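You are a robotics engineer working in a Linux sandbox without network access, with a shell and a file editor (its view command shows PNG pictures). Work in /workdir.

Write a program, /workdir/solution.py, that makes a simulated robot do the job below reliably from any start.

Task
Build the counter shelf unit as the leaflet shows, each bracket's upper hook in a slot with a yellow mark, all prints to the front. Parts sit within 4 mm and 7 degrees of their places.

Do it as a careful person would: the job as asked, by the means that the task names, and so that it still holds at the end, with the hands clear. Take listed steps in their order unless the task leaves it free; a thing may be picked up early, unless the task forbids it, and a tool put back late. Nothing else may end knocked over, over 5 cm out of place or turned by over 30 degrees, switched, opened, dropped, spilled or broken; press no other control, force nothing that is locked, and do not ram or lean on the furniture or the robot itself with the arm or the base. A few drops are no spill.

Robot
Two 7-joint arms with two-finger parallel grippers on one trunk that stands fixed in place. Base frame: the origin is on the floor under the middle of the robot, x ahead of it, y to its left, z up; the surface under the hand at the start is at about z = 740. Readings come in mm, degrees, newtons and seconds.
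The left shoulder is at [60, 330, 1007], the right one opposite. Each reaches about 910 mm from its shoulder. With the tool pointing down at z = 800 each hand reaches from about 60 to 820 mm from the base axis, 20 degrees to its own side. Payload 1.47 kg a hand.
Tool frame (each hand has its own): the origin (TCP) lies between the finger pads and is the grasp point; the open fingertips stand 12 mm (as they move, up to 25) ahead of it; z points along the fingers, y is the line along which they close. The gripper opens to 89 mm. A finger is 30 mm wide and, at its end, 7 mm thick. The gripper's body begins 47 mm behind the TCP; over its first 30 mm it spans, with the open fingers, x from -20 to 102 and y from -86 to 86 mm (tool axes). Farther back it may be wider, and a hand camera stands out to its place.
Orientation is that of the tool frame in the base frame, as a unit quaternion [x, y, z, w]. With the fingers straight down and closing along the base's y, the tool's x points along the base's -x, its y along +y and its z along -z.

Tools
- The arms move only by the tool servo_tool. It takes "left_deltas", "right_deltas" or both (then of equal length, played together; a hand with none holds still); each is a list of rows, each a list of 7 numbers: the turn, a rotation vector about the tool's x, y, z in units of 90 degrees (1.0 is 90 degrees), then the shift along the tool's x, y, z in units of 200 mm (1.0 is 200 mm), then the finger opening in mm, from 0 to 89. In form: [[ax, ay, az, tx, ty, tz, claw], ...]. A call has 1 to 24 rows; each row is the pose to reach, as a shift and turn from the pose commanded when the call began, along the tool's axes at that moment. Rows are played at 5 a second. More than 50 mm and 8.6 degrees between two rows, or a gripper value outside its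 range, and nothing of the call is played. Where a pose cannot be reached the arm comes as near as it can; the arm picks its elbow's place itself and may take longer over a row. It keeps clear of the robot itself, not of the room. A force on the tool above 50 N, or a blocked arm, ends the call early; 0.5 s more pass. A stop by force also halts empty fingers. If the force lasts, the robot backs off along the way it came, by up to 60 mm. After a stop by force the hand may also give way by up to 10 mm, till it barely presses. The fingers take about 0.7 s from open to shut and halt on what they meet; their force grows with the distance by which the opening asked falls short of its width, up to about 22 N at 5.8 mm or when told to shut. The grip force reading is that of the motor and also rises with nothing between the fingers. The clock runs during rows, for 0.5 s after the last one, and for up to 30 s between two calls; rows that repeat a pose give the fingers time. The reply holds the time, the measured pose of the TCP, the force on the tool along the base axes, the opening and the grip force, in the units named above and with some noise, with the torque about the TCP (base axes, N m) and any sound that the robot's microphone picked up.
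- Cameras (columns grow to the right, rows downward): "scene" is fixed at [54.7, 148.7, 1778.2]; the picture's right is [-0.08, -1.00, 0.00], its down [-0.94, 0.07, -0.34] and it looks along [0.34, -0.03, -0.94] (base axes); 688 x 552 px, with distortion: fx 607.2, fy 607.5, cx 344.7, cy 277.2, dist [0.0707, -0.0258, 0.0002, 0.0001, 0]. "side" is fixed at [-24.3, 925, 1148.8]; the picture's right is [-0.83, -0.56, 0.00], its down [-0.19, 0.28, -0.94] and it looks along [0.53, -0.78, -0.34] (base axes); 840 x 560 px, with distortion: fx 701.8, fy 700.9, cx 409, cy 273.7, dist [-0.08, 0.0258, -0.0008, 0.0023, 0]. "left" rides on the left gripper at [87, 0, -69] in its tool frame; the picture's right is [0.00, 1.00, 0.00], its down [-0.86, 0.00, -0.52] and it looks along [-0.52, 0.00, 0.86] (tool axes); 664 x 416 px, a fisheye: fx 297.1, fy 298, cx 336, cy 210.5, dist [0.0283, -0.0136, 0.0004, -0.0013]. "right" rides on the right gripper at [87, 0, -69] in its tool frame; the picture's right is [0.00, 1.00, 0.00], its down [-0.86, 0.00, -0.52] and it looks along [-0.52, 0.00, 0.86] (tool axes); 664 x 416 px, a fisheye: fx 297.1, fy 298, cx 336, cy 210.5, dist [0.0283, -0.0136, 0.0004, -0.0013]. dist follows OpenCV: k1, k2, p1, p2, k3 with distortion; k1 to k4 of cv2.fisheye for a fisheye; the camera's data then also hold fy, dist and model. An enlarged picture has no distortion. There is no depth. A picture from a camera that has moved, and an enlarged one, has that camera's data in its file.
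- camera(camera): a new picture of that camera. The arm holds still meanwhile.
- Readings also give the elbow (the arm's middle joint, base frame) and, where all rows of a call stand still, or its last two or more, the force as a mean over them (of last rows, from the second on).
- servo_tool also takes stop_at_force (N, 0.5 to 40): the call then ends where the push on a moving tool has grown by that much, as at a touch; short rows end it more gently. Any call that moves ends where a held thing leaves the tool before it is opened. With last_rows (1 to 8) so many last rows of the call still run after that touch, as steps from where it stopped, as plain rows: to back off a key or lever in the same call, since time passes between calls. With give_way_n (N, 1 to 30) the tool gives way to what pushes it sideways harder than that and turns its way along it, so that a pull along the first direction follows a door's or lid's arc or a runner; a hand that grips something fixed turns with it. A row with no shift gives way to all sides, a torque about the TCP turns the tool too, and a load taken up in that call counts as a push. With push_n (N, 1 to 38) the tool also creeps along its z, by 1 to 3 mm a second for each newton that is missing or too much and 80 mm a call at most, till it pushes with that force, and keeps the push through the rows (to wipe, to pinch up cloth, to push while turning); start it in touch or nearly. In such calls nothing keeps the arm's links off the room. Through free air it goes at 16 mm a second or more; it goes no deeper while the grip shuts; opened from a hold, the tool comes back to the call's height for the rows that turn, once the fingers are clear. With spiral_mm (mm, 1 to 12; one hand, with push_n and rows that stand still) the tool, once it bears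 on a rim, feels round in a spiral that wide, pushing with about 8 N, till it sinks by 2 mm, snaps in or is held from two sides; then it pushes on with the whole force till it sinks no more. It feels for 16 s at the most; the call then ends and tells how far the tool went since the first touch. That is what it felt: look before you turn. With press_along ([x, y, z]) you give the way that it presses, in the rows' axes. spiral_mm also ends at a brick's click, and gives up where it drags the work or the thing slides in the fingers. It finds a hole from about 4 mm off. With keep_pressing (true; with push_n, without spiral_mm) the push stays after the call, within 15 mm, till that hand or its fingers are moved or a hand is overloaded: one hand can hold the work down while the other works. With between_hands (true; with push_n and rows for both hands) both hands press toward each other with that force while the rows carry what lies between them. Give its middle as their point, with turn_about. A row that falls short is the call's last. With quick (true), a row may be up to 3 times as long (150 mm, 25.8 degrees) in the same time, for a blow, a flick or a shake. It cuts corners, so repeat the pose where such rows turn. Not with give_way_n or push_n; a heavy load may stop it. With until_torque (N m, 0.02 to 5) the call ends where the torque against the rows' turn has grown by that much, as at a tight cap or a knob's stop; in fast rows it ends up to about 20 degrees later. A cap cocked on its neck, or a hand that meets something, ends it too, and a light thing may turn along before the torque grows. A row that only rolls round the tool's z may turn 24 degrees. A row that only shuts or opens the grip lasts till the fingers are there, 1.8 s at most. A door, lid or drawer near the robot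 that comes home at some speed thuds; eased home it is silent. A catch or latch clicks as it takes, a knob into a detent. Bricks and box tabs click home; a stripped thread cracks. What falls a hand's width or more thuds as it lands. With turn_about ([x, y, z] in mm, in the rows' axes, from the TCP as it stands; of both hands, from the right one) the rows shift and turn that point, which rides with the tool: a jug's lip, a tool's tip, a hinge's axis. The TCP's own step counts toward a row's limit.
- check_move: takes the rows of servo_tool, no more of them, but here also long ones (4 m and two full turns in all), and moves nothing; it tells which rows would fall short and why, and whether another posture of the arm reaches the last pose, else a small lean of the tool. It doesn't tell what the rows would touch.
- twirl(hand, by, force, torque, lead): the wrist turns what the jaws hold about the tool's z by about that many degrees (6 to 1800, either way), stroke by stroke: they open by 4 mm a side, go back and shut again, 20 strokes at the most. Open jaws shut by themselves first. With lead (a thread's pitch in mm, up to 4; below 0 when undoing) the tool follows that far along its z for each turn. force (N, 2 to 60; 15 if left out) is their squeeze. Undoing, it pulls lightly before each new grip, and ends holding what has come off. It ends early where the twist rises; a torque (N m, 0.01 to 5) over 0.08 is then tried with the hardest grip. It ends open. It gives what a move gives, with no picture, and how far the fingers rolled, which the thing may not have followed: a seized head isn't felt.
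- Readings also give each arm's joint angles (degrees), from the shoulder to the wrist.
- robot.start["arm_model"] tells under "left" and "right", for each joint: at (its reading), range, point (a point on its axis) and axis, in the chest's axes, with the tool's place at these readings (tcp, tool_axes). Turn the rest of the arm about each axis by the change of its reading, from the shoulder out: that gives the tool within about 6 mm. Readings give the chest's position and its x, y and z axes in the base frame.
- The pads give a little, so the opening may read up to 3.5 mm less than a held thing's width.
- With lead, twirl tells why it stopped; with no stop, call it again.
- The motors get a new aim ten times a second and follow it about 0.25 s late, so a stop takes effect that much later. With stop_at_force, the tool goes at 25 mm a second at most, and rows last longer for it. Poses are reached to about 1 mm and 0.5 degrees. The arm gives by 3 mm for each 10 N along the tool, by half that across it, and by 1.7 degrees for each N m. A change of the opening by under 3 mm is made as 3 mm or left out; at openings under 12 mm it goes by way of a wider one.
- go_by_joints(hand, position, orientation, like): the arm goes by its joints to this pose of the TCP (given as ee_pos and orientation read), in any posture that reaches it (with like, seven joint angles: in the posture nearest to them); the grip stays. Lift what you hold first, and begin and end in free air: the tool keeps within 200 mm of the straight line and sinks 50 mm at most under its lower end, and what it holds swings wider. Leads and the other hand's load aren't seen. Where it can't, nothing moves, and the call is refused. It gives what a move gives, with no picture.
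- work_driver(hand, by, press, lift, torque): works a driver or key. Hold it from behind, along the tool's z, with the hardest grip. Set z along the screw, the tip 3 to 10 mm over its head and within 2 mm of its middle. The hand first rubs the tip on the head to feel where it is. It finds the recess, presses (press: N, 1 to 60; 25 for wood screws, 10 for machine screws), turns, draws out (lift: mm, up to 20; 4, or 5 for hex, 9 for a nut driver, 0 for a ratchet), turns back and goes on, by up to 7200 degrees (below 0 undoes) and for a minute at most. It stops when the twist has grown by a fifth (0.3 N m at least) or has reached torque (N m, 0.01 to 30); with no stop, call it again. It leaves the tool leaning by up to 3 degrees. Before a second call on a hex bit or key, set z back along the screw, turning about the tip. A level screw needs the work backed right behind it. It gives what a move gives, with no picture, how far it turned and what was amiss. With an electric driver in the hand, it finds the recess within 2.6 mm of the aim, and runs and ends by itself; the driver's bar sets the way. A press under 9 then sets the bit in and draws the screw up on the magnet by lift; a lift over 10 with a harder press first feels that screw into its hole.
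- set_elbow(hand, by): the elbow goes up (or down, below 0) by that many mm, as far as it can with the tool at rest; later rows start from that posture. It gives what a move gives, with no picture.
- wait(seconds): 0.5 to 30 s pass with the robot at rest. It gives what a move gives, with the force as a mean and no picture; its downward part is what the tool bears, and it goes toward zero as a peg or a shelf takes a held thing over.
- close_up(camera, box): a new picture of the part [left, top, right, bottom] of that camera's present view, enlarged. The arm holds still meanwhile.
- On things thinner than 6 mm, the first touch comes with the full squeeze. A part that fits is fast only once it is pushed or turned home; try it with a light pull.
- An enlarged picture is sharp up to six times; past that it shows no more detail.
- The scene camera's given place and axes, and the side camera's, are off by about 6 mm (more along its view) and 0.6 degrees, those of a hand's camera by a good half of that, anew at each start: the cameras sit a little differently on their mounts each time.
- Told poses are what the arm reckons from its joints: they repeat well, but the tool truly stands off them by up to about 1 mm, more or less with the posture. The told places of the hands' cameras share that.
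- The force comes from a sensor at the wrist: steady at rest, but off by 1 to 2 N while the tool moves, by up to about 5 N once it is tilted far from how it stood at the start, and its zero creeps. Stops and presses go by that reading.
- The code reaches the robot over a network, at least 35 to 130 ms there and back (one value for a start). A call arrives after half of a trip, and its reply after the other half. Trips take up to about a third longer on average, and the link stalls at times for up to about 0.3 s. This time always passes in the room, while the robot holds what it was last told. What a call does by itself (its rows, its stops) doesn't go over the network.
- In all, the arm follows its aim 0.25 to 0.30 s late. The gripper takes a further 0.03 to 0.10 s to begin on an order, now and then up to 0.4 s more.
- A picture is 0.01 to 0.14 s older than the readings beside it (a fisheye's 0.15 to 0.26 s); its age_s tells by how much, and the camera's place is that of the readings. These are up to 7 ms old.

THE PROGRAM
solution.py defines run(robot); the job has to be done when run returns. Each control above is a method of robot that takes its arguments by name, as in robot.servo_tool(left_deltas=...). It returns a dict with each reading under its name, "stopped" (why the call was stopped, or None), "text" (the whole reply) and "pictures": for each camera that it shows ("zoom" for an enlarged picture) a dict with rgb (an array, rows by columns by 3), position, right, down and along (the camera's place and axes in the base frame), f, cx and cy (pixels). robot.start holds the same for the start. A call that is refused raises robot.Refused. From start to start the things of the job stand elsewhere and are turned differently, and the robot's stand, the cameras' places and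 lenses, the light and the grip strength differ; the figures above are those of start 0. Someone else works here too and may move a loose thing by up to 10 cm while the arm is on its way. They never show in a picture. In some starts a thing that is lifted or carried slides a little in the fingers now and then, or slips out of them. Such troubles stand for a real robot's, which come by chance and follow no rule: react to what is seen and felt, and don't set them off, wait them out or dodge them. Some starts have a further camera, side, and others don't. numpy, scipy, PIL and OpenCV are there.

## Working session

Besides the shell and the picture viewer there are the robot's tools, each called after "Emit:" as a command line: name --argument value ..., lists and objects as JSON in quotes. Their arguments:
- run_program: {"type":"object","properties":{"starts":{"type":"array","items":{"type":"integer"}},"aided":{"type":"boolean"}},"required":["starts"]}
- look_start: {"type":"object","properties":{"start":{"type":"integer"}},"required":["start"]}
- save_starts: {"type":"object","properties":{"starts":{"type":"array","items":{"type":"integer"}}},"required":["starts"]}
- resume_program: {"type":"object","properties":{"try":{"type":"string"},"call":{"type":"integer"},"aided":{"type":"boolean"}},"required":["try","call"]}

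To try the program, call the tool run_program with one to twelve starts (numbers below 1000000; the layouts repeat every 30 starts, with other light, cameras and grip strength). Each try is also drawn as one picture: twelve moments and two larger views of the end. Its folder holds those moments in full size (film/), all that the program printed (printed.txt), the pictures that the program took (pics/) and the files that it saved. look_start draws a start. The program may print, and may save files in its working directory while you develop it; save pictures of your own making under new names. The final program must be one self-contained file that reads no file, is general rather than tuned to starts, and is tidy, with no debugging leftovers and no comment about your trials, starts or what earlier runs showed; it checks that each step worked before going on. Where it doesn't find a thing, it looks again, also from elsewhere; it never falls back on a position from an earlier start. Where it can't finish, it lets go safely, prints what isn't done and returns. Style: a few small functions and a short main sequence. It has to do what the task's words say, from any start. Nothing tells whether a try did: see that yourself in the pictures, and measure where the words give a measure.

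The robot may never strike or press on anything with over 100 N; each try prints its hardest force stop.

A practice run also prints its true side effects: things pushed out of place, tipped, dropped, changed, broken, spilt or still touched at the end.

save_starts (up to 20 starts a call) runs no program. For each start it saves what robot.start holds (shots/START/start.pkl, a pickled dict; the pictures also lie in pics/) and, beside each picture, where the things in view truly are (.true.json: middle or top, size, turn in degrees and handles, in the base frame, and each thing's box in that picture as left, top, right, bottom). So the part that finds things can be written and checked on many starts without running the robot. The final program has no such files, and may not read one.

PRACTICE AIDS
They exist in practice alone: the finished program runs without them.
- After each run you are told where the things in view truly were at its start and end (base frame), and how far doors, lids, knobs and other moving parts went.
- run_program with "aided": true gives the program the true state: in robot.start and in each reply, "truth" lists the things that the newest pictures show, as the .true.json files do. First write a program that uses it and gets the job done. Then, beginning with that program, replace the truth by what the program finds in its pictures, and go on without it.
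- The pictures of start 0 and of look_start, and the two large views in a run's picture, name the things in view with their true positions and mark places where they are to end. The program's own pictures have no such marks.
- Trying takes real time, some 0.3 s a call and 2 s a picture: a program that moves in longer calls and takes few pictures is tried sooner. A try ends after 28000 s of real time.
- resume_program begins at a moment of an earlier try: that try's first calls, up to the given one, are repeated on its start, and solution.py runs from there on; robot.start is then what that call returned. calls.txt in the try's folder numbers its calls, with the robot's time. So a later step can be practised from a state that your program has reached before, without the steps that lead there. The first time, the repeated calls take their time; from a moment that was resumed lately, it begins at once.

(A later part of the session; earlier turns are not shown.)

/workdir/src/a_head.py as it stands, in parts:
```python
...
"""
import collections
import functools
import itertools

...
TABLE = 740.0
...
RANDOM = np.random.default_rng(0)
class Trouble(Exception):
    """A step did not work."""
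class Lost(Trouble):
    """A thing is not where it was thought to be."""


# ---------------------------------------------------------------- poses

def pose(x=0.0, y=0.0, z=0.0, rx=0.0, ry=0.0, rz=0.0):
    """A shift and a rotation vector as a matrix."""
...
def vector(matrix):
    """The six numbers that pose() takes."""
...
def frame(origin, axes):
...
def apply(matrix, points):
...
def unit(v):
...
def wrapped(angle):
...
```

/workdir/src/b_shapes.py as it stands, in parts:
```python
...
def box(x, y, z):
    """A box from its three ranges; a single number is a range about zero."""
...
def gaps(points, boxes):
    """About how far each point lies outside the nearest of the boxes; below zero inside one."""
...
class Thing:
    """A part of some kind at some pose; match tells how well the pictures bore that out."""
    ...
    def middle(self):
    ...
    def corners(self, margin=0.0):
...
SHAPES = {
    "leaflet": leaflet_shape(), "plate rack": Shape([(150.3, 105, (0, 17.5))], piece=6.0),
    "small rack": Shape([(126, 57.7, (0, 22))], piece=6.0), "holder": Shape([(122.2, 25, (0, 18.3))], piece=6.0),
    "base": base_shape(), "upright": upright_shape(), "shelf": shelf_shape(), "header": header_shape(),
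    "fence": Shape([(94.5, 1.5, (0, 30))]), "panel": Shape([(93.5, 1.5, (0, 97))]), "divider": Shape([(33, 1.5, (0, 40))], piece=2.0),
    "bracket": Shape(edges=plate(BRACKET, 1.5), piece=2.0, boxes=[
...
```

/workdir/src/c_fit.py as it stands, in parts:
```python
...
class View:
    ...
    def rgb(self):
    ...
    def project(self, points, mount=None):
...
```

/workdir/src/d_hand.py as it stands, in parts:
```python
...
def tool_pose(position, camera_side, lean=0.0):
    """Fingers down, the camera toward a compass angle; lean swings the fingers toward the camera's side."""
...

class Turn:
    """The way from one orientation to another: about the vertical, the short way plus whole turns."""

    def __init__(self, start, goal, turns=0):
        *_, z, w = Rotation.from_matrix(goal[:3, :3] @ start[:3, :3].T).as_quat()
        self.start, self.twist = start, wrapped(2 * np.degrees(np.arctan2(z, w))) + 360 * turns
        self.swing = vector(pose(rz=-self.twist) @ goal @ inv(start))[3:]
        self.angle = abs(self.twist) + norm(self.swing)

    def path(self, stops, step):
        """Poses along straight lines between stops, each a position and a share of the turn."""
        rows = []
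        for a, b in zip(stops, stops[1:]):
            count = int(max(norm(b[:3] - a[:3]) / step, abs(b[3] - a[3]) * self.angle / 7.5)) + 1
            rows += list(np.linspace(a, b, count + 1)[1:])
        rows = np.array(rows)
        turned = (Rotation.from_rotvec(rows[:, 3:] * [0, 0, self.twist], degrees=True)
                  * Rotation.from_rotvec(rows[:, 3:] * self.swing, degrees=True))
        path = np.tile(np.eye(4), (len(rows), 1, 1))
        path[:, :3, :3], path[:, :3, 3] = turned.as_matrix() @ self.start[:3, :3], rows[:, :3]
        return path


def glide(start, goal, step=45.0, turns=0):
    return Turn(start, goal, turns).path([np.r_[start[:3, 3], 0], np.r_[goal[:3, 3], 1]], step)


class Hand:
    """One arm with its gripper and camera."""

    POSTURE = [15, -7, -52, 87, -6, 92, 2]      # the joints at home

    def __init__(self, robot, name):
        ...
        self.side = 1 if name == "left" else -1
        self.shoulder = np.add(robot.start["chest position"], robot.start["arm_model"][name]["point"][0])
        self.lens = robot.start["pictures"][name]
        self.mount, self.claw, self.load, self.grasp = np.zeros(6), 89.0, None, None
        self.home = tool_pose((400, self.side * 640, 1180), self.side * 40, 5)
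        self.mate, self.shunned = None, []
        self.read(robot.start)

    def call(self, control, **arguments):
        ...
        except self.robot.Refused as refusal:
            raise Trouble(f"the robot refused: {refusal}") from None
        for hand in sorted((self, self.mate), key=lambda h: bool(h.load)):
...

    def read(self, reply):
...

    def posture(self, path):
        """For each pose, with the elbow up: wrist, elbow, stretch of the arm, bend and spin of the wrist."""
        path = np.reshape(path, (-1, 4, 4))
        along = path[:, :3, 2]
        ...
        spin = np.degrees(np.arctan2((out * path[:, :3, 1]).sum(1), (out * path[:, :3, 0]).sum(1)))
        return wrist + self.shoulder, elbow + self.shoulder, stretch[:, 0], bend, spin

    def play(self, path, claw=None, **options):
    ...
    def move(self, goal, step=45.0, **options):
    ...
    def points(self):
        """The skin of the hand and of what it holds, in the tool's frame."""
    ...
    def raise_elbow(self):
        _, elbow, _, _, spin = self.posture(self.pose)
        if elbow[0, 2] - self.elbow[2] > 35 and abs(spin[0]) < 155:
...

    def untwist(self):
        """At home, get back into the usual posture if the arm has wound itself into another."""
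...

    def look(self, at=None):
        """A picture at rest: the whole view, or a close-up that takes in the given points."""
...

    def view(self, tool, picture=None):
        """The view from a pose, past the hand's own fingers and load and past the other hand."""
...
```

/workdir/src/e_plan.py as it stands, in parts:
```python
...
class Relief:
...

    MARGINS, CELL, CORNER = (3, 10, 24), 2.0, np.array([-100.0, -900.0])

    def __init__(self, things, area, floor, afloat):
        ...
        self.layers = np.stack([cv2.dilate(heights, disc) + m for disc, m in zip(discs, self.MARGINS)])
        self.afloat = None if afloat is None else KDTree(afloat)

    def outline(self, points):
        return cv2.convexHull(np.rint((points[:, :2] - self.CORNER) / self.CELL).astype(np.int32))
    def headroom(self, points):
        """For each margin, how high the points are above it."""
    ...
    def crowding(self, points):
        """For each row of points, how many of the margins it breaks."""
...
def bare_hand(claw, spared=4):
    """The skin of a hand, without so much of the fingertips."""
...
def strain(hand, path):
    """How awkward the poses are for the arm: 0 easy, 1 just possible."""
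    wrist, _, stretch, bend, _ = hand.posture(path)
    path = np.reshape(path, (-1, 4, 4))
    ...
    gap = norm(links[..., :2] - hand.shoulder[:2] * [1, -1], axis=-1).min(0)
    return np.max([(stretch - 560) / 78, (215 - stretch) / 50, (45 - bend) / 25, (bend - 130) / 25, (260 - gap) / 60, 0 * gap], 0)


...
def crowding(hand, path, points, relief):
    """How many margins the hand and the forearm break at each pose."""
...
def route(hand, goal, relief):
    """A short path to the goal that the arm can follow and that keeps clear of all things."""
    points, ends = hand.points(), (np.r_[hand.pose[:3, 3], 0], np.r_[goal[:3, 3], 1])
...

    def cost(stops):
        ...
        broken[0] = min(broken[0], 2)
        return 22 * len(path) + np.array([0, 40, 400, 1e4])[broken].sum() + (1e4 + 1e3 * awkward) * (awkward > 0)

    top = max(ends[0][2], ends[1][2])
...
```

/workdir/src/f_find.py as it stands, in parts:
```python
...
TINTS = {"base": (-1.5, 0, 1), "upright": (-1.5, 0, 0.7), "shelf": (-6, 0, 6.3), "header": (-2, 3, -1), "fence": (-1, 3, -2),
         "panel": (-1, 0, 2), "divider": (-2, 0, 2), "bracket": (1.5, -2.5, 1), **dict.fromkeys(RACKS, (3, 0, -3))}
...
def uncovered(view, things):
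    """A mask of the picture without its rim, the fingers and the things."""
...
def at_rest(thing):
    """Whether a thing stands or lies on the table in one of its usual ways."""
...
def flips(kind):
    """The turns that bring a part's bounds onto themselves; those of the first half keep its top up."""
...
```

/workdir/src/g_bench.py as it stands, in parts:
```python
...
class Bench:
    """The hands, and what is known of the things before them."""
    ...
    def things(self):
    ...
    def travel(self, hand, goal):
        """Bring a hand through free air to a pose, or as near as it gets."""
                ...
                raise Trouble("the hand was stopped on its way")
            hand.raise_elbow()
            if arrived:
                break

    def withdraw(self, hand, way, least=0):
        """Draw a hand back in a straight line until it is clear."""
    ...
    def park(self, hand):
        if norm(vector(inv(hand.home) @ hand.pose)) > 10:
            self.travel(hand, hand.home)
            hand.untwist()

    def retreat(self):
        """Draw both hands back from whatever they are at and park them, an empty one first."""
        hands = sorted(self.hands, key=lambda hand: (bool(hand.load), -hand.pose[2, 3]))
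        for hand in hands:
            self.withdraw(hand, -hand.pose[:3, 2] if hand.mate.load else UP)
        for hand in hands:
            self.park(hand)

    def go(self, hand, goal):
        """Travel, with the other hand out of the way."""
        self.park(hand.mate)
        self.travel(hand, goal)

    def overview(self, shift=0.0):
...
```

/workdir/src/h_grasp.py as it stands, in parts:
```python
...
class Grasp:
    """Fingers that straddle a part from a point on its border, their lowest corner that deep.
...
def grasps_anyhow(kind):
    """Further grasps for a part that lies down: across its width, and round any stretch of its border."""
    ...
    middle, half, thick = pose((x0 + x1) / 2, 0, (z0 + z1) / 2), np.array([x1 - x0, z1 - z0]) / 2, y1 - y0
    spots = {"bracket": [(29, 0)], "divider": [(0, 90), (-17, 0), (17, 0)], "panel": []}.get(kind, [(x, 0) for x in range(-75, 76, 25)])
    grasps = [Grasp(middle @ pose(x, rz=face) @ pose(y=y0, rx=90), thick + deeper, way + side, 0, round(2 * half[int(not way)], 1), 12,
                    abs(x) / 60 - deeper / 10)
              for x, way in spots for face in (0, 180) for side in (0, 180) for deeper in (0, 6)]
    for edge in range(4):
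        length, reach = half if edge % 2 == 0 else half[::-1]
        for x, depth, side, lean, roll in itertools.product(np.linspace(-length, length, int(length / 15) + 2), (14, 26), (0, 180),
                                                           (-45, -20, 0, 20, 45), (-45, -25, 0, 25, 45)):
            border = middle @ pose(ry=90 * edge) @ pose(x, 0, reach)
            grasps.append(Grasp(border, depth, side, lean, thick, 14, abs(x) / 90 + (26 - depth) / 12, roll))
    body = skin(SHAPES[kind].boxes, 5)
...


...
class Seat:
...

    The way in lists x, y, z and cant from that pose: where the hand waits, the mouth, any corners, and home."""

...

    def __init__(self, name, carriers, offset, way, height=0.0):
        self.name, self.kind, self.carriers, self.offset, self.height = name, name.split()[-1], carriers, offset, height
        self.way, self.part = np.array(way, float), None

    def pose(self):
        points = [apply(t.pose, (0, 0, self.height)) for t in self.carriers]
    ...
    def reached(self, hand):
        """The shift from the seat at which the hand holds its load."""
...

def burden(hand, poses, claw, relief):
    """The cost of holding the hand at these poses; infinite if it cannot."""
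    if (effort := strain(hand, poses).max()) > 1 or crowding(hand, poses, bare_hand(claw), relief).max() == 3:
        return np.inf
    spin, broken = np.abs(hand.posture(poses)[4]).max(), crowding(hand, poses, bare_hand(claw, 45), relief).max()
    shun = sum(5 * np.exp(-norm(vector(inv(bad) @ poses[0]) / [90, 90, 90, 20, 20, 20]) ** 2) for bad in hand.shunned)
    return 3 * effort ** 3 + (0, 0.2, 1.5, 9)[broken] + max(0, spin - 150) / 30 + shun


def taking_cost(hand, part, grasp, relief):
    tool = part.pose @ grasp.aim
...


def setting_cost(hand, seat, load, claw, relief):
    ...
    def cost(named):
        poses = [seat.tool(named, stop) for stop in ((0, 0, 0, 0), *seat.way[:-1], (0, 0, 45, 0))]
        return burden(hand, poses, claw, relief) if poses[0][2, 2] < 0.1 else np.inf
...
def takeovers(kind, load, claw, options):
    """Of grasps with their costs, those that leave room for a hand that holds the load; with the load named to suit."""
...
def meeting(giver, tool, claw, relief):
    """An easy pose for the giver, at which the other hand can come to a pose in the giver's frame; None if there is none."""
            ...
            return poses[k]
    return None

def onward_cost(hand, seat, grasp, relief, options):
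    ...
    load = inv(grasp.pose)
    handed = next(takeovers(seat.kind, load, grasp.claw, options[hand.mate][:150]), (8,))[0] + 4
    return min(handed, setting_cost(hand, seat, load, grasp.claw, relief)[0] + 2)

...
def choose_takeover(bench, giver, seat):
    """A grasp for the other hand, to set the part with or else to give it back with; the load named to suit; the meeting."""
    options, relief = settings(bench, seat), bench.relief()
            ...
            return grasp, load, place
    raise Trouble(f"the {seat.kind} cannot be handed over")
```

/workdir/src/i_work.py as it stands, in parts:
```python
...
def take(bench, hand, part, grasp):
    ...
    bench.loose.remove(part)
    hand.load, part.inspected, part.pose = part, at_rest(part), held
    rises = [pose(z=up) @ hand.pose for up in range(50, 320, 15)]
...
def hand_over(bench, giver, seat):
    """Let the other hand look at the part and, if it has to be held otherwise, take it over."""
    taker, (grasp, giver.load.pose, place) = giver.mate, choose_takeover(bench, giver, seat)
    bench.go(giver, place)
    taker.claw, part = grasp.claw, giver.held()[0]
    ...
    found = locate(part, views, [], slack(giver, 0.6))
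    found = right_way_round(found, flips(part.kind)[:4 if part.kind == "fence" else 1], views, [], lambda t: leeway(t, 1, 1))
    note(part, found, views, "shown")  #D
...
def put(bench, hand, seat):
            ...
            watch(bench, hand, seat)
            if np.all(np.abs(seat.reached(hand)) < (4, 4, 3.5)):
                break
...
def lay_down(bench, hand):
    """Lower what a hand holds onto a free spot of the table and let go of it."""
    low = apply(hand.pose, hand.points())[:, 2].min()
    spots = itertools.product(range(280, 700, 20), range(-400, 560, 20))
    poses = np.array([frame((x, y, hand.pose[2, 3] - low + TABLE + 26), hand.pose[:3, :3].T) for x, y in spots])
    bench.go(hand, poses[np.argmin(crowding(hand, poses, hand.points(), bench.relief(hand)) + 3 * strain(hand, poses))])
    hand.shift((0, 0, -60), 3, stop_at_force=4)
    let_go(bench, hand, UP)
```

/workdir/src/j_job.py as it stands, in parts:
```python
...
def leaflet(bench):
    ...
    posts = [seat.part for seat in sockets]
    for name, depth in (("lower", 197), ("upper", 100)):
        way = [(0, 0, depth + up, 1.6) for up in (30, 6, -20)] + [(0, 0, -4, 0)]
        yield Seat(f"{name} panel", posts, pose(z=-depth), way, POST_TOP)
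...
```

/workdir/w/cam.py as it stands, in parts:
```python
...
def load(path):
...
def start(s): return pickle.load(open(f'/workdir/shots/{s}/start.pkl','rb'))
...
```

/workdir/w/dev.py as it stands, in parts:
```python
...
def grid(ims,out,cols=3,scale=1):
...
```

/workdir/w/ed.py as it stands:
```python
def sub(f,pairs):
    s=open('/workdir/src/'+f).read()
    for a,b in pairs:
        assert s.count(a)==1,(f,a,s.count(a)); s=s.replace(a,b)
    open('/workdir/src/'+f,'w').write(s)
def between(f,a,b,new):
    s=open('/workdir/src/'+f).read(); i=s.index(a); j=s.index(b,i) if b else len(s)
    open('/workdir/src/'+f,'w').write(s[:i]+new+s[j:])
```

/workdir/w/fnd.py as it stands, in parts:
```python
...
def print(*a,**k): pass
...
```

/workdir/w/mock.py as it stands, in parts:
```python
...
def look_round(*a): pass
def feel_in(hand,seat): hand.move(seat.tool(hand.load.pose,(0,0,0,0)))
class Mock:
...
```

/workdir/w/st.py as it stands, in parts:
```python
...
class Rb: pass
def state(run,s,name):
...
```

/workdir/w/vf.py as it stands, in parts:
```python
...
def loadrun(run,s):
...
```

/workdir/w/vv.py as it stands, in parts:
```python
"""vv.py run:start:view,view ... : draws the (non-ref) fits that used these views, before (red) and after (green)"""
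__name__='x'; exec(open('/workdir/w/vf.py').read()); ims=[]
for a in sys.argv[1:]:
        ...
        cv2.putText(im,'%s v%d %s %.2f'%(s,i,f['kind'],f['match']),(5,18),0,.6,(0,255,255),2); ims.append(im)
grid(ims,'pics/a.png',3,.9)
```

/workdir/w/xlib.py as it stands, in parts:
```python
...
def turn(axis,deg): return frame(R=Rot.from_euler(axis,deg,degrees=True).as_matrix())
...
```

```bash
cd /workdir; cat >> w/st.py <<'E'
def atfit(run,s,k,name):
    """bench as at the k-th fit; returns bench, seat, fitted thing"""
    b,seat=state(run,s,name); f=pickle.load(open(f'/workdir/runs/{run:03d}_start{s}/fits.pkl','rb'))[k]; b.floor=TABLE
    t=Thing(f['kind'],f['after']); n=len(b.built)+1
    b.loose=[Thing(*x) for x in f['things'][:-n]]+[t]
    for x in b.things(): x.match=.6
    return b,seat,t
E
cat > /tmp/a.py <<'E'
exec(open('/workdir/w/st.py').read())
b,seat,t=atfit(31,100,-1,'upper_right_bracket'); print([(x.kind,x.middle().round()) for x in b.loose], vector(t.pose))
relief=b.relief(without=t)
G=grasps_anyhow('bracket'); print(len(G))
for g in G:
    if g.width>5:
        tool=t.pose@g.aim; poses=[tool, tool @ pose(z=-30), tool @ pose(z=-70), pose(z=70) @ tool]
        for h in b.hands:
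            print(h.name,g.width,g.claw,g.depth,vector(tool),strain(h,poses).max().round(2),crowding(h,poses,bare_hand(g.claw),relief),apply(tool,bare_hand(g.claw))[:,2].min())
E
OMP_NUM_THREADS=1 NMAX=1 python3 /tmp/a.py
```

```text
[('plate rack', array([ 415., -196.,  748.])), ('small rack', array([349.,  62., 752.])), ('holder', array([565., 348., 749.])), ('fence', array([ 322., -204.,  761.])), ('divider', array([349., 172., 764.])), ('divider', array([347., -14., 763.])), ('header', array([610., 405., 778.])), ('shelf', array([475., 352., 738.])), ('bracket', array([360., 237., 742.]))] [369.11 193.38 741.89 -60.93  81.57 -80.27]
686
left 41.8 54 3.0 [ 352.02  208.79  763.31 -108.27  143.79    1.15] 0.91 [3 2 1 1] 748.790415248895
right 41.8 54 3.0 [ 352.02  208.79  763.31 -108.27  143.79    1.15] 0.0 [3 2 1 1] 748.790415248895
left 41.8 54 9.0 [ 351.97  208.85  757.31 -108.27  143.79    1.15] 0.97 [3 2 1 1] 742.7909079536242
right 41.8 54 9.0 [ 351.97  208.85  757.31 -108.27  143.79    1.15] 0.0 [3 2 1 1] 742.7909079536242
left 41.8 54 3.0 [ 352.02  208.79  763.31 -143.21 -107.83   -0.  ] 0.91 [3 2 1 1] 748.790415248895
right 41.8 54 3.0 [ 352.02  208.79  763.31 -143.21 -107.83   -0.  ] 0.0 [3 2 1 1] 748.790415248895
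left 41.8 54 9.0 [ 351.97  208.85  757.31 -143.21 -107.83   -0.  ] 0.97 [3 2 1 1] 742.7909079536242
right 41.8 54 9.0 [ 351.97  208.85  757.31 -143.21 -107.83   -0.  ] 0.0 [3 2 1 1] 742.7909079536242
left 41.8 54 3.0 [351.69 209.23 721.05   0.79  -0.    73.96] 1.8 [3 3 3 3] 430.3173503564955
right 41.8 54 3.0 [351.69 209.23 721.05   0.79  -0.    73.96] 3.19 [3 3 3 3] 430.3173503564955
left 41.8 54 9.0 [351.74 209.16 727.05   0.79  -0.    73.96] 1.94 [3 3 3 3] 436.31685765176627
right 41.8 54 9.0 [351.74 209.16 727.05   0.79  -0.    73.96] 3.13 [3 3 3 3] 436.31685765176627
left 41.8 54 3.0 [ 351.69  209.23  721.05    0.      0.85 -106.04] 1.8 [3 3 3 3] 430.3173503564955
right 41.8 54 3.0 [ 351.69  209.23  721.05    0.      0.85 -106.04] 3.19 [3 3 3 3] 430.3173503564955
left 41.8 54 9.0 [ 351.74  209.16  727.05    0.      0.85 -106.04] 1.94 [3 3 3 3] 436.31685765176627
right 41.8 54 9.0 [ 351.74  209.16  727.05    0.      0.85 -106.04] 3.13 [3 3 3 3] 436.31685765176627
```

```bash
cd /workdir; for a in "031_start100 460" "031_start143 276" "031_start143 1173" "031_start98 869"; do set -- $a; echo $1; sed -n "$(( $2 - 5 )),$2p" runs/$1/calls.txt | tr '\n' ';'; echo; done; grep -n "left the tool" runs/02*/log.txt | cut -c1-130; sed -n '56,96p' runs/031_start143/log.txt | sed 's/  */ /g' | grep -v stray | cut -c1-130;  sed -n '194,240p' runs/031_start98/log.txt | sed 's/  */ /g' | cut -c1-130
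```

```text
031_start100
455 801.5 s servo_tool;456 803.3 s servo_tool;457 804.7 s servo_tool;458 805.8 s wait;459 805.9 s close_up;460 808.8 s servo_tool;
031_start143
271 546.8 s close_up;272 548.7 s servo_tool;273 549.7 s servo_tool;274 551.0 s servo_tool;275 554.3 s servo_tool;276 556.2 s servo_tool;
031_start143
1168 1988.0 s close_up;1169 1990.3 s servo_tool;1170 1991.6 s servo_tool;1171 1993.1 s servo_tool;1172 1996.3 s servo_tool;1173 1998.2 s servo_tool;
031_start98
864 1465.2 s close_up;865 1467.4 s servo_tool;866 1468.4 s servo_tool;867 1469.6 s servo_tool;868 1472.8 s servo_tool;869 1474.4 s servo_tool;
runs/023_start82/log.txt:166:   [758] stop: stopped in row 6 (left hand): the held thing left the tool; the commanded pose i
runs/027_start104/log.txt:312:   [1159] stop: stopped in row 13 (left hand): the held thing left the tool; the commanded pose 
runs/027_start107/log.txt:45:   [234] stop: stopped in row 5 (right hand): the held thing left the tool; the commanded pose 
runs/027_start98/log.txt:60:   [289] stop: stopped in row 3 (left hand): the held thing left the tool; the commanded pose i
 fit fence 0.81 [-0.06 0.18 0.04 -0.31 0.01 0.03] v [53]
 gripped 2.8 [0.5 0.2 0.6] [-0.41 0. -0.05 -0. 0.05 -0. ]
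 [276] stop: stopped in row 5 (left hand): the held thing left the tool; the commanded pose i
bottom fence: the fence slipped from the fingers
 fit seated fence 0.45 [ 0.08 0.37 -4.2 -0.26 -0. 0.03] v [56, 61, 57, 62, 55]
[('pla', 0.65, 478, -200, 749), ('sma', 0.58, 387, 57, 752), ('hol', 0.54, 647, 349, 749), ('she', 0.49, 491, 343, 756), ('she', 0
 inspect fence [(0.36, 0.0), (0.0, 0.0), (0.38, 0.0), (0.39, 0.0)]
 fit fence 0.40 [-0.01 -0.74 0.57 4.6 0.03 0.38] v [64, 65]
bottom fence: the fence is not where it was
 gone fence 0.0 5.205766474790279
 fit seated fence 0.51 [ 0.61 0.89 -9.47 -1.79 -0.07 0.01] v [68, 73, 69, 74, 67]
[('pla', 0.65, 478, -200, 749), ('sma', 0.58, 387, 57, 752), ('hol', 0.54, 647, 349, 749), ('she', 0.49, 491, 343, 756), ('she', 0
 plan left 30.0 [ 0. 0. 42.49 180. 0. 0. ] 16 0.0
 inspect fence [(0.82, -0.3), (0.82, 0.3)]
 fit fence 0.83 [ 0. -0.01 -0.01 -0.02 0.01 0. ] v [76, 77]
 plan left 30.0 [ 0. 0. 42.49 180. 0. 0. ] 16 0.0
 fit fence 0.83 [-0.13 0.95 0.87 -0.1 0.01 0.03] v [78, 79]
 fit fence 0.80 [-0.01 0.01 0.02 0.09 -0. 0.03] v [80]
 gripped 2.8 [0.3 0.6 0.6] [ 0.6 -0. -0.29 -0. 0.27 0. ]
 fit base 0.62 [-1.55 1.21 0.33 -0. -0.03 0.11] v [81, 82]
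 fit ref base 0.66 [ 0.73 -1.38 -0.28 0.01 0. -0. ] v [83]
 fit held fence 0.79 [-0.7 0. 0.58 0. -0.03 0. ] v [83]
 at [-0.48 -0.32 14.49]
 fit ref base 0.59 [ 0.69 -1.32 -0.21 0.02 0. 0. ] v [84]
 fit held fence 0.84 [-0.41 0. 0.71 0. 0.07 0. ] v [84]
 fit bracket 0.79 [-0.04 -0.21 -0.02 -0.13 -0.07 0.08] v [154]
 gripped 2.7 [ 2.1 1.7 -0.5] [ 0.25 0. 0.65 -0. 0.02 -0. ]
 [869] stop: stopped in row 4 (right hand): the held thing left the tool; the commanded pose 
lower left bracket: the bracket slipped from the fingers
 stray bracket 0.49 0.48 [333. 148. 783.] [333. 147. 781.]
 stray bracket 0.48 0.47 [335. 145. 768.] [338. 147. 769.]
 stray bracket 0.47 0.46 [340. 145. 769.] [337. 144. 777.]
 stray bracket 0.45 0.43 [323. 147. 784.] [324. 144. 780.]
 stray bracket 0.44 0.49 [328. 143. 784.] [332. 146. 779.]
 stray bracket 0.44 0.49 [323. 144. 765.] [333. 145. 779.]
 stray bracket 0.44 0.37 [352. 147. 783.] [361. 147. 775.]
 stray bracket 0.43 0.44 [342. 148. 766.] [340. 149. 763.]
 fit seated bracket 0.18 [ 0.46 -1.19 0.51 0.38 0.08 2.96] v [163, 162, 158, 161, 160]
[('pla', 0.61, 464, -197, 749), ('sma', 0.58, 355, 68, 752), ('hol', 0.56, 656, 330, 749), ('she', 0.5, 515, 318, 757), ('she', 0.
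 inspect bracket [(0.34, 0.0), (0.19, 0.0), (0.24, 0.0), (0.24, 0.0)]
 fit bracket 0.34 [ 0.02 -0.11 -0.05 0.15 0.04 -0.05] v [165, 166]
lower left bracket: the bracket is not where it was
 gone bracket 0.4716730573137522 8.43937611469391
 stray bracket 0.50 0.51 [334. 147. 787.] [338. 147. 783.]
 stray bracket 0.49 0.47 [338. 144. 771.] [340. 145. 786.]
 stray bracket 0.48 0.46 [338. 148. 781.] [332. 144. 779.]
 stray bracket 0.46 0.47 [335. 147. 769.] [342. 147. 787.]
 stray bracket 0.45 0.50 [339. 144. 785.] [338. 158. 741.]
 stray bracket 0.45 0.52 [342. 148. 768.] [339. 158. 744.]
 stray bracket 0.45 0.35 [340. 145. 763.] [321. 148. 737.]
 stray bracket 0.44 0.48 [337. 144. 763.] [338. 147. 784.]
 fit seated bracket 0.17 [ 1.26 -0.42 3.36 -1.1 0.73 -1.21] v [175, 174, 170, 173, 172]
[('pla', 0.61, 464, -197, 749), ('sma', 0.58, 355, 68, 752), ('hol', 0.56, 656, 330, 749), ('she', 0.5, 515, 318, 757), ('she', 0.
 inspect bracket [(0.51, 0.0), (0.19, 0.0), (0.22, 0.0), (0.24, 0.0)]
 fit bracket 0.51 [ 0.02 0.04 -0.04 -0.03 0.05 0.03] v [177, 178]
 plan left 5.5 [ -15.12 0. -41.29 0. 0. -180. ] 17 0.0
 fit bracket 0.52 [ 0.22 0.19 0.47 0.05 -0.03 -0.12] v [179, 180]
 fit bracket 0.66 [-0.08 -0.11 0.06 0.04 0.05 0.04] v [181]
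 gripped 2.7 [-0.3 -1. 1.2] [ 0.62 0. -0.08 -0. 0.02 -0. ]
 inspect bracket [(0.58, 0.0)]
 fit shown bracket 0.58 [ 0.31 0.7 -0.64 0.16 -0.17 -0.1 ] v [182, 183]
 fit bracket 0.60 [ 0.17 -0.29 0.24 0.13 -0.1 -0.03] v [184, 185]
 fit bracket 0.72 [ 0.05 -0.05 0.04 -0.05 0.09 0.01] v [186]
 gripped 2.7 [ 1.6 1.5 -0.7] [-0.64 0. -0. 0. 0.51 0. ]
 fit upright 0.74 [ 0.29 -0.16 -0.34 0.08 0.2 0.35] v [187, 188]
 fit ref upright 0.67 [-0.07 0.16 -0.9 -0.01 -0. 0. ] v [189]
 fit held bracket 0.28 [ 0.19 -0. -2.94 -0. 4.05 0. ] v [189]
lower left bracket: the bracket has slid too far in the fingers
 inspect bracket [(0.41, 0.0)]
 fit shown bracket 0.41 [-0.24 -0.04 -4.53 -0.56 4.01 -0.13] v [190, 191]
lower left bracket: the bracket is not to be seen in the fingers
 inspect bracket [(0.39, 0.0)]
```

```bash
cd /workdir; cat > /tmp/a.py <<'E'
__name__='x'; exec(open('/workdir/w/vf.py').read())
def tablecol(view):
    table = view.project(np.mgrid[230:850:15, -450:520:15, TABLE:TABLE + 1].reshape(3, -1).T).astype(int)
    shown = np.zeros(view.rgb.shape[:2], np.uint8)
    shown[tuple(table.clip(0, np.subtract(shown.shape[::-1], 1)).T[::-1])] = 1
    return np.median(view.rgb[shown * uncovered(view, []) > 0], 0)
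ims=[]
for s in (133,98):
    V,F=loadrun(31,s); T={}
    for v in V[:10]: c=tablecol(v); print(v.log['hand'],c.round(),np.median(v.rgb).round()); T[v.log['hand']]=c
    for kind in ('upright','fence','panel','bracket','shelf','divider'):
        f=[f for f in F if f['kind']==kind and f['tag']=='held'][3 if kind!='shelf' else 1:]
        if not f: continue
        f=f[0]; v=V[f['views'][0]]; c=T[v.log['hand']]; k=0.1*c.mean()+2
        like=np.tanh((np.log(v.rgb+k)-np.log(c+k))@np.float32(TINTS[kind]))
        a=v.picture['rgb'][:,:,::-1]; b=cv2.applyColorMap(np.uint8(127+127*like),cv2.COLORMAP_JET)
        ims+=[cv2.resize(a,(300,300)),cv2.resize(b,(300,300))]
    del V
grid(ims,'pics/a.png',6,1)
E
OMP_NUM_THREADS=1 python3 /tmp/a.py
```

```text
right [86. 70. 53.] 38.0
right [89. 74. 57.] 45.0
right [83. 67. 52.] 48.0
right [86. 70. 52.] 41.0
right [121. 100.  79.] 52.0
left [101.  89.  72.] 65.0
left [100.  88.  74.] 59.0
left [95. 82. 69.] 59.0
left [96. 82. 64.] 57.0
left [86. 75. 63.] 41.0
right [98. 86. 70.] 64.0
right [97. 87. 72.] 69.0
right [95. 83. 68.] 72.0
right [95. 84. 68.] 65.0
right [112.  98.  82.] 72.0
left [127. 114.  98.] 99.0
left [128. 118. 103.] 98.0
left [94. 85. 72.] 73.0
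left [99. 89. 74.] 74.0
left [88. 81. 67.] 54.0
```

View /workdir/pics/a.png

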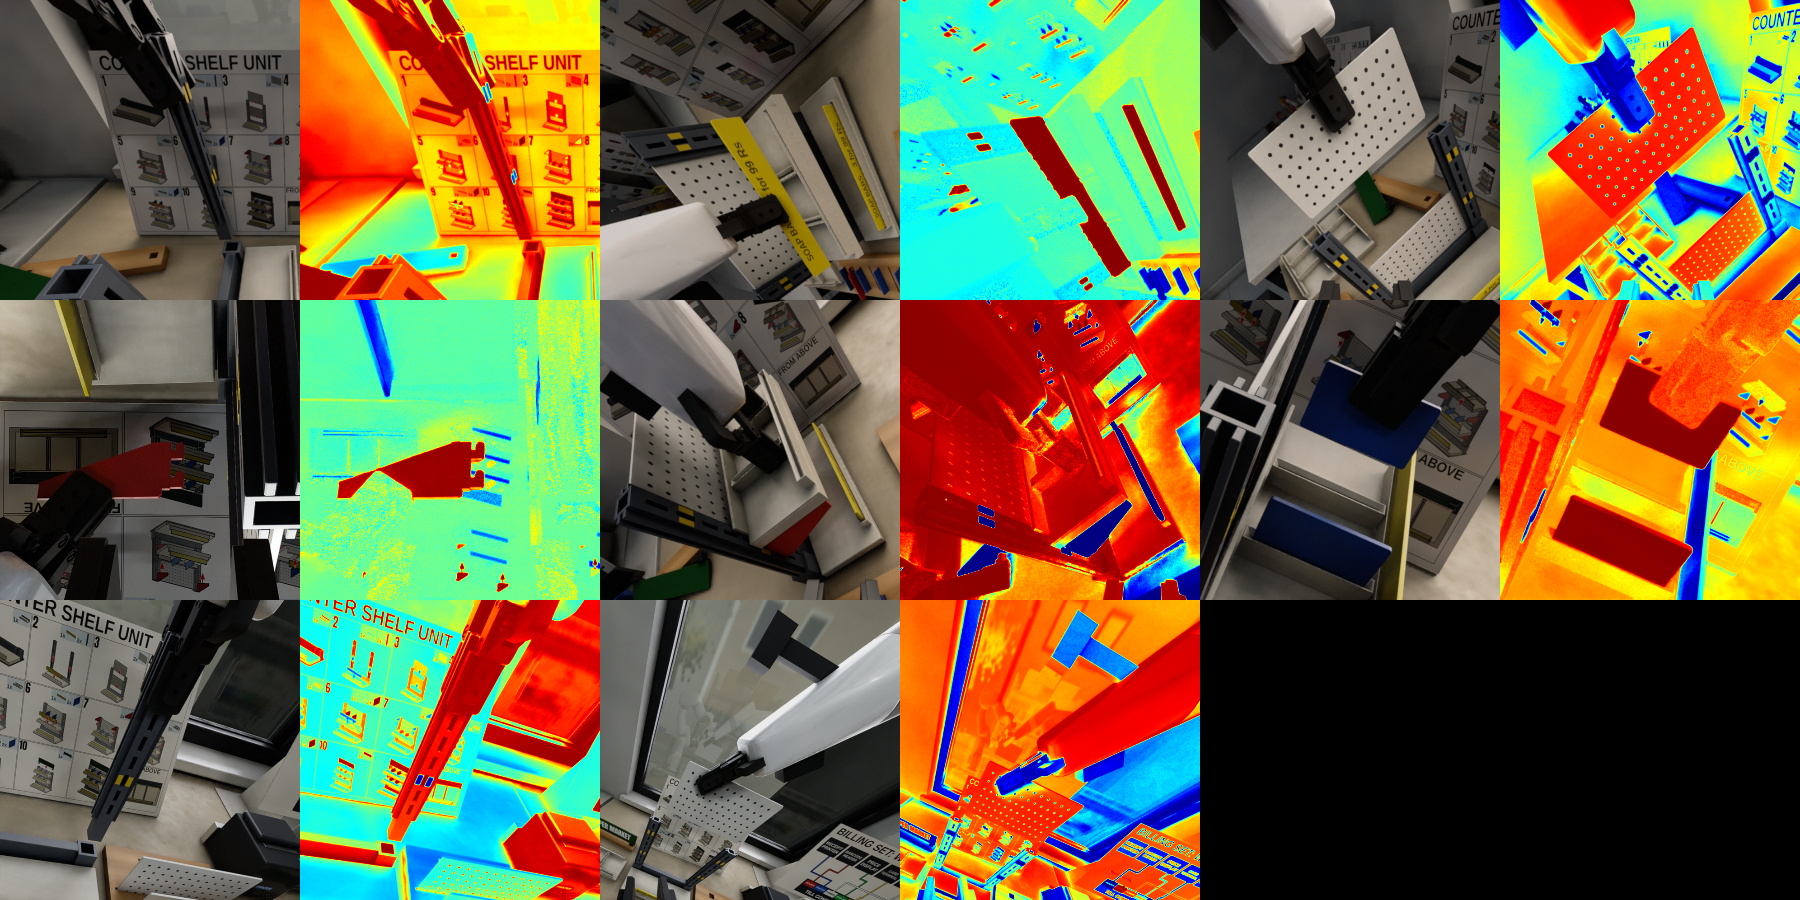

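```bash
cd /workdir; cp -r src old/src_031; cat > /tmp/e.py <<'E'
exec(open('/workdir/w/ed.py').read())
between('d_hand.py','class Turn:','def glide','''class Turn:
    """The way from one orientation to another: the fingers swing the short way as the tool spins, by whole turns more if asked."""

    def __init__(self, start, goal, turns=0):
        *_, z, w = Rotation.from_matrix(start[:3, :3].T @ goal[:3, :3]).as_quat()
        self.start, self.twist = start, wrapped(2 * np.degrees(np.arctan2(z, w))) + 360 * turns
        self.swing = vector(inv(start) @ goal @ pose(rz=-self.twist))[3:]
        self.angle = np.hypot(self.twist, norm(self.swing))

    def path(self, stops, step):
        """Poses along straight lines between stops, each a position and a share of the turn."""
        rows = []
        for a, b in zip(stops, stops[1:]):
            count = int(max(norm(b[:3] - a[:3]) / step, abs(b[3] - a[3]) * self.angle / 7.5)) + 1
            rows += list(np.linspace(a, b, count + 1)[1:])
        rows = np.array(rows)
        turned = (Rotation.from_rotvec(rows[:, 3:] * self.swing, degrees=True)
                  * Rotation.from_rotvec(rows[:, 3:] * [0, 0, self.twist], degrees=True))
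        path = np.tile(np.eye(4), (len(rows), 1, 1))
        path[:, :3, :3], path[:, :3, 3] = self.start[:3, :3] @ turned.as_matrix(), rows[:, :3]
        return path


''')
sub('d_hand.py',[
('''        self.shoulder = np.add(robot.start["chest position"], robot.start["arm_model"][name]["point"][0])
        self.lens = robot.start["pictures"][name]
''','''        self.chest, self.model = frame(robot.start["chest position"], robot.start["chest axes"]), robot.start["arm_model"][name]
        self.shoulder, self.lens = apply(self.chest, self.model["point"][0]), robot.start["pictures"][name]
'''),
('''    def posture(self, path):
        """For each pose, with the elbow up: wrist, elbow, stretch of the arm, bend and spin of the wrist."""
''','''    def reckon(self, joints):
        """The tool's pose at the given joint angles."""
        place = self.chest
        for point, axis, angle in zip(self.model["point"], self.model["axis"], np.subtract(joints, self.model["at"])):
            place = place @ pose(*point, *np.multiply(axis, angle)) @ inv(pose(*point))
        return place @ frame(self.model["tcp"], self.model["tool_axes"])

    def posture(self, path):
        """For each pose, with the elbow up: wrist, elbow, stretch of the arm, and the wrist's bend, spin and roll."""
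'''),
('''        return wrist + self.shoulder, elbow + self.shoulder, stretch[:, 0], bend, spin
''','''        roll = np.degrees(np.arccos((unit(np.cross(forearm, along)) * np.cross(above, ahead)).sum(1).clip(-1, 1)))
        return wrist + self.shoulder, elbow + self.shoulder, stretch[:, 0], bend, spin, roll
'''),
("_, elbow, _, _, spin = self.posture(self.pose)","_, elbow, _, _, spin, _ = self.posture(self.pose)"),
])
between('d_hand.py','    def untwist(self):','    def look(','''    def swing(self, joints):
        """Go to a posture by the joints, if the robot finds a way there."""
        goal = self.reckon(joints)
        with contextlib.suppress(Refusal):
            self.call("go_by_joints", hand=self.name, position=goal[:3, 3].tolist(),
                      orientation=Rotation.from_matrix(goal[:3, :3]).as_quat().tolist(), like=joints.tolist())

''')
sub('d_hand.py',[('raise Trouble(f"the robot refused','raise Refusal(f"the robot refused')])
sub('a_head.py',[('import collections\n','import collections\nimport contextlib\n'),
('''    """A thing is not where it was thought to be."""
''','''    """A thing is not where it was thought to be."""


class Refusal(Trouble):
    """The robot would not make a move."""
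''')])
sub('e_plan.py',[
("MARGINS, CELL, CORNER = (3, 10, 24), 2.0","MARGINS, CELL, CORNER = (0, 3, 10, 24), 2.0"),
('''    wrist, _, stretch, bend, _ = hand.posture(path)''','''    wrist, _, stretch, bend, _, roll = hand.posture(path)'''),
('''    return np.max([(stretch - 560) / 78, (215 - stretch) / 50, (45 - bend) / 25, (bend - 130) / 25, (260 - gap) / 60, 0 * gap], 0)''',
'''    return np.max([(stretch - 560) / 78, (215 - stretch) / 50, (45 - bend) / 25, (bend - 130) / 25, (roll - 55) / 60,
                   (260 - gap) / 60, 0 * gap], 0)'''),
('''        return 22 * len(path) + np.array([0, 40, 400, 1e4])[broken].sum() + (1e4 + 1e3 * awkward) * (awkward > 0)
''','''        brink = 0.5 * bool(hand.load) * (brim - apply(inv(np.eye(4)), (path @ load)[:, :3, 3])[:, 0]).clip(0).sum()
        return 22 * len(path) + np.array([0, 40, 400, 1e4, 1e4])[broken].sum() + (1e4 + 1e3 * awkward) * (awkward > 0)
'''.split('\n',1)[1]),
])
sub('g_bench.py',[
('''            self.travel(hand, hand.home)
            hand.untwist()
''','''            self.travel(hand, hand.home)
            self.unwind(hand)

    def unwind(self, hand):
        """Get an arm that has wound itself up back into its usual posture, by stages if need be."""
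        for attempt in range(60):
            off = np.subtract(hand.POSTURE, hand.joints)
            if np.abs(off).max() < (10 if attempt else 75):
                break
            joints = hand.joints + off * (RANDOM.choice([0, 0.3, 0.6, 1], 7) if attempt % 3 else 1)
            path = np.array([hand.reckon(stage) for stage in np.linspace(hand.joints, joints, 20)])
            aloft = gaps(path[2:, :3, 3], box((150, 650), 800, (1060, 1550))[None]).max() < 0
            if aloft and not crowding(hand, path[2:], hand.points(), self.relief(hand)).any():
                print("  unwind", hand.name, hand.joints, joints.round())  #D
                hand.swing(joints)
'''),
('''            hand.raise_elbow()
            if arrived:
                break
''','''            hand.raise_elbow()
            if arrived:
                break
            print("   short", hand.name, vector(inv(goal) @ hand.pose).round(), hand.joints)  #D
'''),
])
E
python3 /tmp/e.py; grep -n "crowding\|headroom" src/*.py | cut -c1-190; cat > /tmp/a.py <<'E'
exec(open('/workdir/w/st.py').read())
for s in (0,5,22):
  r=Rb(); r.start=pickle.load(open(f'/workdir/shots/{s}/start.pkl','rb')); b=Bench(r)
  for h in b.hands: print(vector(inv(h.pose)@h.reckon(h.joints)),vector(inv(h.home)@h.reckon(h.POSTURE)),h.posture(h.home)[2:],h.shoulder)
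print(h.posture(tool_pose((500,-100,900),0,0))[2:],h.posture(tool_pose((500,-100,900),90,60))[2:])
E
OMP_NUM_THREADS=1 NMAX=1 python3 /tmp/a.py
```

```text
src/e_plan.py:37:    def headroom(self, points):
src/e_plan.py:42:    def crowding(self, points):
src/e_plan.py:44:        broken = (self.headroom(points) < 0).any(-1)
src/e_plan.py:80:def crowding(hand, path, points, relief):
src/e_plan.py:86:    return relief.crowding(np.concatenate([body, limb], 1))
src/e_plan.py:108:        broken = crowding(hand, path, points, relief)
src/f_find.py:196:        hover = relief.headroom(body[:, ::2])[0].min(1) - np.ptp(SHAPES[kind].bounds, axis=0).min() / 2
src/f_find.py:202:    odds *= np.exp(-np.abs(relief.headroom(spots)[0]) / 40)
src/g_bench.py:50:        merit = crowding(hand, poses, hand.points(), self.relief(hand)).clip(1) + 5 * (strain(hand, poses) > 1)
src/g_bench.py:67:            if aloft and not crowding(hand, path[2:], hand.points(), self.relief(hand)).any():
src/g_bench.py:110:            best = best[crowding(hand, best, points, relief) == 0] if len(best) else best
src/g_bench.py:143:            poses = poses[(strain(hand, poses) < 1) & (crowding(hand, poses, points, relief) <= 1)]
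src/h_grasp.py:129:    if (effort := strain(hand, poses).max()) > 1 or crowding(hand, poses, bare_hand(claw), relief).max() == 3:
src/h_grasp.py:131:    spin, broken = np.abs(hand.posture(poses)[4]).max(), crowding(hand, poses, bare_hand(claw, 45), relief).max()
src/h_grasp.py:179:        if all(strain(hand, path[k])[0] < 0.8 and not crowding(hand, path[k], points, relief)[0]
src/i_work.py:70:    clear = rises[np.argmax(crowding(hand, rises, apply(held, skin(part.shape.boxes)), bench.relief()) < 3)]
src/i_work.py:269:    bench.go(hand, poses[np.argmin(crowding(hand, poses, hand.points(), bench.relief(hand)) + 3 * strain(hand, poses))])
[ 0.06  0.12 -0.18 -0.01 -0.06  0.05] [ 0.74  1.35 -2.99  0.21  0.3   0.46] (array([549.34]), array([91.7]), array([-2.44]), array([0.21])) [  59.87  330.02 1007.1 ]
[ 0.41 -0.05  0.12 -0.    0.05 -0.08] [ 0.84 -1.83 -3.01 -0.21  0.3  -0.5 ] (array([549.23]), array([91.7]), array([2.47]), array([0.22])) [  60.13 -329.98 1007.1 ]
[ 0.14 -0.32  0.   -0.04 -0.04  0.03] [ 0.58  1.47 -2.99  0.21  0.31  0.47] (array([549.45]), array([91.72]), array([-2.45]), array([0.22])) [  59.9  329.9 1007. ]
[ 0.05 -0.08  0.17  0.08  0.    0.01] [ 0.67 -1.35 -2.91 -0.22  0.3  -0.48] (array([549.36]), array([91.72]), array([2.43]), array([0.21])) [  59.9 -330.1 1007. ]
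[-0.02 -0.39  0.15 -0.01 -0.03 -0.03] [ 0.75  1.72 -2.98  0.21  0.31  0.48] (array([549.36]), array([91.72]), array([-2.47]), array([0.22])) [  60.1  329.9 1007. ]
[-0.11 -0.21  0.94  0.04  0.01  0.08] [ 0.84 -1.54 -2.92 -0.22  0.3  -0.47] (array([549.27]), array([91.72]), array([2.45]), array([0.22])) [  60.1 -330.1 1007. ]
(array([443.14]), array([53.7]), array([-27.61]), array([0.])) (array([390.9]), array([63.51]), array([132.47]), array([74.14]))
```

```bash
cd /workdir; cat > /tmp/e.py <<'E'
exec(open('/workdir/w/ed.py').read())
sub('d_hand.py',[("self.home = tool_pose((400, self.side * 640, 1180), self.side * 40, 5)","self.home = self.reckon(self.POSTURE)"),
("# the joints at home","# the joints at home: out to the side and high up")])
sub('e_plan.py',[
('''        self.afloat = None if afloat is None else KDTree(afloat)
''','''        self.afloat = None if afloat is None else KDTree(afloat)
        self.brink = min((corners[:, 0].min() for corners in blocks), default=0)
'''),
('''        return 22 * len(path) + np.array([0, 40, 400, 1e4, 1e4])[broken].sum() + (1e4 + 1e3 * awkward) * (awkward > 0)
''','''        risky = np.array([0, 40, 400, 1e4, 1e4])[broken] + 0.3 * bool(hand.load) * (relief.brink + 110 - path[:, 0, 3]).clip(0)
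        return 22 * len(path) + risky.sum() + (1e4 + 1e3 * awkward) * (awkward > 0)
'''),
('"""A short path to the goal that the arm can follow and that keeps clear of all things."""','"""A short path to the goal that the arm can follow, clear of all things; a load is kept well over the table."""'),
])
sub('f_find.py',[("relief.headroom(body[:, ::2])[0]","relief.headroom(body[:, ::2])[1]"),("relief.headroom(spots)[0]","relief.headroom(spots)[1]")])
between('h_grasp.py','def burden(','def taking_cost','''def burden(hand, poses, claw, relief):
    """The cost of holding the hand at these poses: high if it only just can, infinite if it cannot."""
    if (effort := strain(hand, poses).max()) > 1.08 or (tight := crowding(hand, poses, bare_hand(claw), relief).max()) == 4:
        return np.inf
    spin, broken = np.abs(hand.posture(poses)[4]).max(), crowding(hand, poses, bare_hand(claw, 45), relief).max()
    shun = sum(5 * np.exp(-norm(vector(inv(bad) @ poses[0]) / [90, 90, 90, 20, 20, 20]) ** 2) for bad in hand.shunned)
    return 3 * effort ** 3 + (0, 0.2, 1.5, 9, 9)[broken] + max(0, spin - 150) / 30 + shun + 20 * (effort > 1 or tight == 3)


''')
sub('h_grasp.py',[
("for stop in ((0, 0, 0, 0), *seat.way[:-1], (0, 0, 45, 0))]","for stop in (seat.end, *seat.way[:-1], (0, 0, 45, 0))]"),
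('''        self.way, self.part = np.array(way, float), None
''','''        self.way, self.part = np.array(way, float), None
        self.end = np.array([0, 0, max(way[-1][2], 0), 0])
'''),
('''    The way in lists x, y, z and cant from that pose: where the hand waits, the mouth, any corners, and home."""''',
'''    The way in lists x, y, z and cant from that pose: where the hand waits, the mouth, any corners, and the end.
    It ends a little below home, to be felt, or above it if the part is to slide down the rest by itself."""'''),
('''    handed = next(takeovers(seat.kind, load, grasp.claw, options[hand.mate][:150]), (8,))[0] + 4
''','''    twice = 8 if grasps_anyhow(seat.kind) else np.inf
    handed = next(takeovers(seat.kind, load, grasp.claw, options[hand.mate][:150]), (twice,))[0] + 4
'''),
('''    spots = {"bracket": [(29, 0)], "divider": [(0, 90), (-17, 0), (17, 0)], "panel": []}.get(kind, [(x, 0) for x in range(-75, 76, 25)])
    grasps = [Grasp(middle @ pose(x, rz=face) @ pose(y=y0, rx=90), thick + deeper, way + side, 0, round(2 * half[int(not way)], 1), 12,
                    abs(x) / 60 - deeper / 10)
              for x, way in spots for face in (0, 180) for side in (0, 180) for deeper in (0, 6)]
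    for edge in range(4):
        length, reach = half if edge % 2 == 0 else half[::-1]
''','''    grasps = []
    for edge in range(4):
        length, reach = half if edge % 2 == 0 else half[::-1]
        axes = middle @ pose(ry=90 * edge)
        outline = apply(inv(axes), SHAPES[kind].edges[:, 0])
        for x in np.linspace(12 - length, length - 12, int(length / 8) + 1) if reach < 36 else ():
            across = outline[np.abs(outline[:, 0] - x) < 15, 2]
            centre, width = axes @ pose(x, 0, (across.min() + across.max()) / 2), round(np.ptp(across), 1)
            grasps += [Grasp(centre @ pose(rz=face) @ pose(y=y0, rx=90), thick + deeper, 0, 0, width, 12,
                             abs(x) / 60 - deeper / 10 + (2 * reach - width) / 8) for face in (0, 180) for deeper in (0, 6)]
'''),
('''            border = middle @ pose(ry=90 * edge) @ pose(x, 0, reach)
            grasps.append(Grasp(border, depth,''','''            grasps.append(Grasp(axes @ pose(x, 0, reach), depth,'''),
('''    raise Trouble(f"the {seat.kind} cannot be handed over")''','''    return None'''),
('"""A grasp for the other hand, to set the part with or else to give it back with; the load named to suit; the meeting."""',
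 '"""A grasp for the other hand to set the part with or to give it back with, the load named to suit, and the meeting; or None."""'),
])
sub('i_work.py',[
('''    taker, (grasp, giver.load.pose, place) = giver.mate, choose_takeover(bench, giver, seat)
''','''    if not (plan := choose_takeover(bench, giver, seat)):
        lay_down(bench, giver)
        raise Lost(f"the {seat.kind} has to be taken anew")
    taker, (grasp, giver.load.pose, place) = giver.mate, plan
'''),
('''    hand.load, part.inspected, part.pose = part, at_rest(part), held''','''    hand.load, part.inspected, part.pose = part, at_rest(part) or not grasps_anyhow(part.kind), held'''),
("if np.all(np.abs(seat.reached(hand)) < (4, 4, 3.5)):","if np.all(np.abs(seat.reached(hand) - seat.end[:3]) < (4, 4, 3.5)):"),
("flips(part.kind)[:4 if part.kind == \"fence\" else 1]","flips(part.kind)[:4 if part.kind in (\"fence\", \"bracket\") else 1]"),
('''    spots = itertools.product(range(280, 700, 20), range(-400, 560, 20))
    poses = np.array([frame((x, y, hand.pose[2, 3] - low + TABLE + 26), hand.pose[:3, :3].T) for x, y in spots])
    bench.go(hand, poses[np.argmin(crowding(hand, poses, hand.points(), bench.relief(hand)) + 3 * strain(hand, poses))])
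''','''    relief, start = bench.relief(hand), frame((0, 0, hand.pose[2, 3] - low + TABLE + 26), hand.pose[:3, :3].T)
    spots = RANDOM.uniform((relief.brink + 50, -400, 0, 0, 0, -180), (750, 560, 0, 0, 0, 180), (6000, 6))
    poses = np.array([pose(*spot) @ start for spot in spots])
    poses = poses[(strain(hand, poses) < 0.9) & (np.abs(hand.posture(poses)[4]) < 175)]
    bench.go(hand, poses[np.argmin([crowding(hand, tool, hand.points(), relief) + strain(hand, tool) for tool in poses])])
'''),
])
sub('j_job.py',[('''    for name, depth in (("lower", 197), ("upper", 100)):
        way = [(0, 0, depth + up, 1.6) for up in (30, 6, -20)] + [(0, 0, -4, 0)]''','''    for name, depth, end in (("lower", 197, 20), ("upper", 100, -4)):
        way = [(0, 0, depth + up, 1.6) for up in (30, 6, -20)] + [(0, 0, end, 0)]''')])
E
python3 /tmp/e.py; sed -i 's/hand.move(seat.tool(hand.load.pose,(0,0,0,0)))/hand.move(seat.tool(hand.load.pose,seat.end))/' w/mock.py; grep -n "left() < 3.5" -B8 -A3 src/i_work.py
```

```text
150-        return (stop[:3] - seat.reached(hand)) @ way
151-
152-    way = unit(stop[:3] - last[:3])
153-    across, least, taps = np.linalg.svd(way[None])[2][1:], np.inf, 0
154-    while left() > 0 and taps < 8:
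155-        if seat.nudge(hand, way * min(left(), 13), 1.0, 2.5) and left() > 1.5:
156-            seat.nudge(hand, way * left(), 4 if left() > 40 else 1.5, 5)
157-        print("  felt", stop, "at", seat.reached(hand), hand.force)  #D
158:        if left() < 3.5 - min(stop[2], 0):
159-            break
160-        if left() < least - 2.5:
161-            least, middle, taps = left(), seat.reached(hand), 0
```

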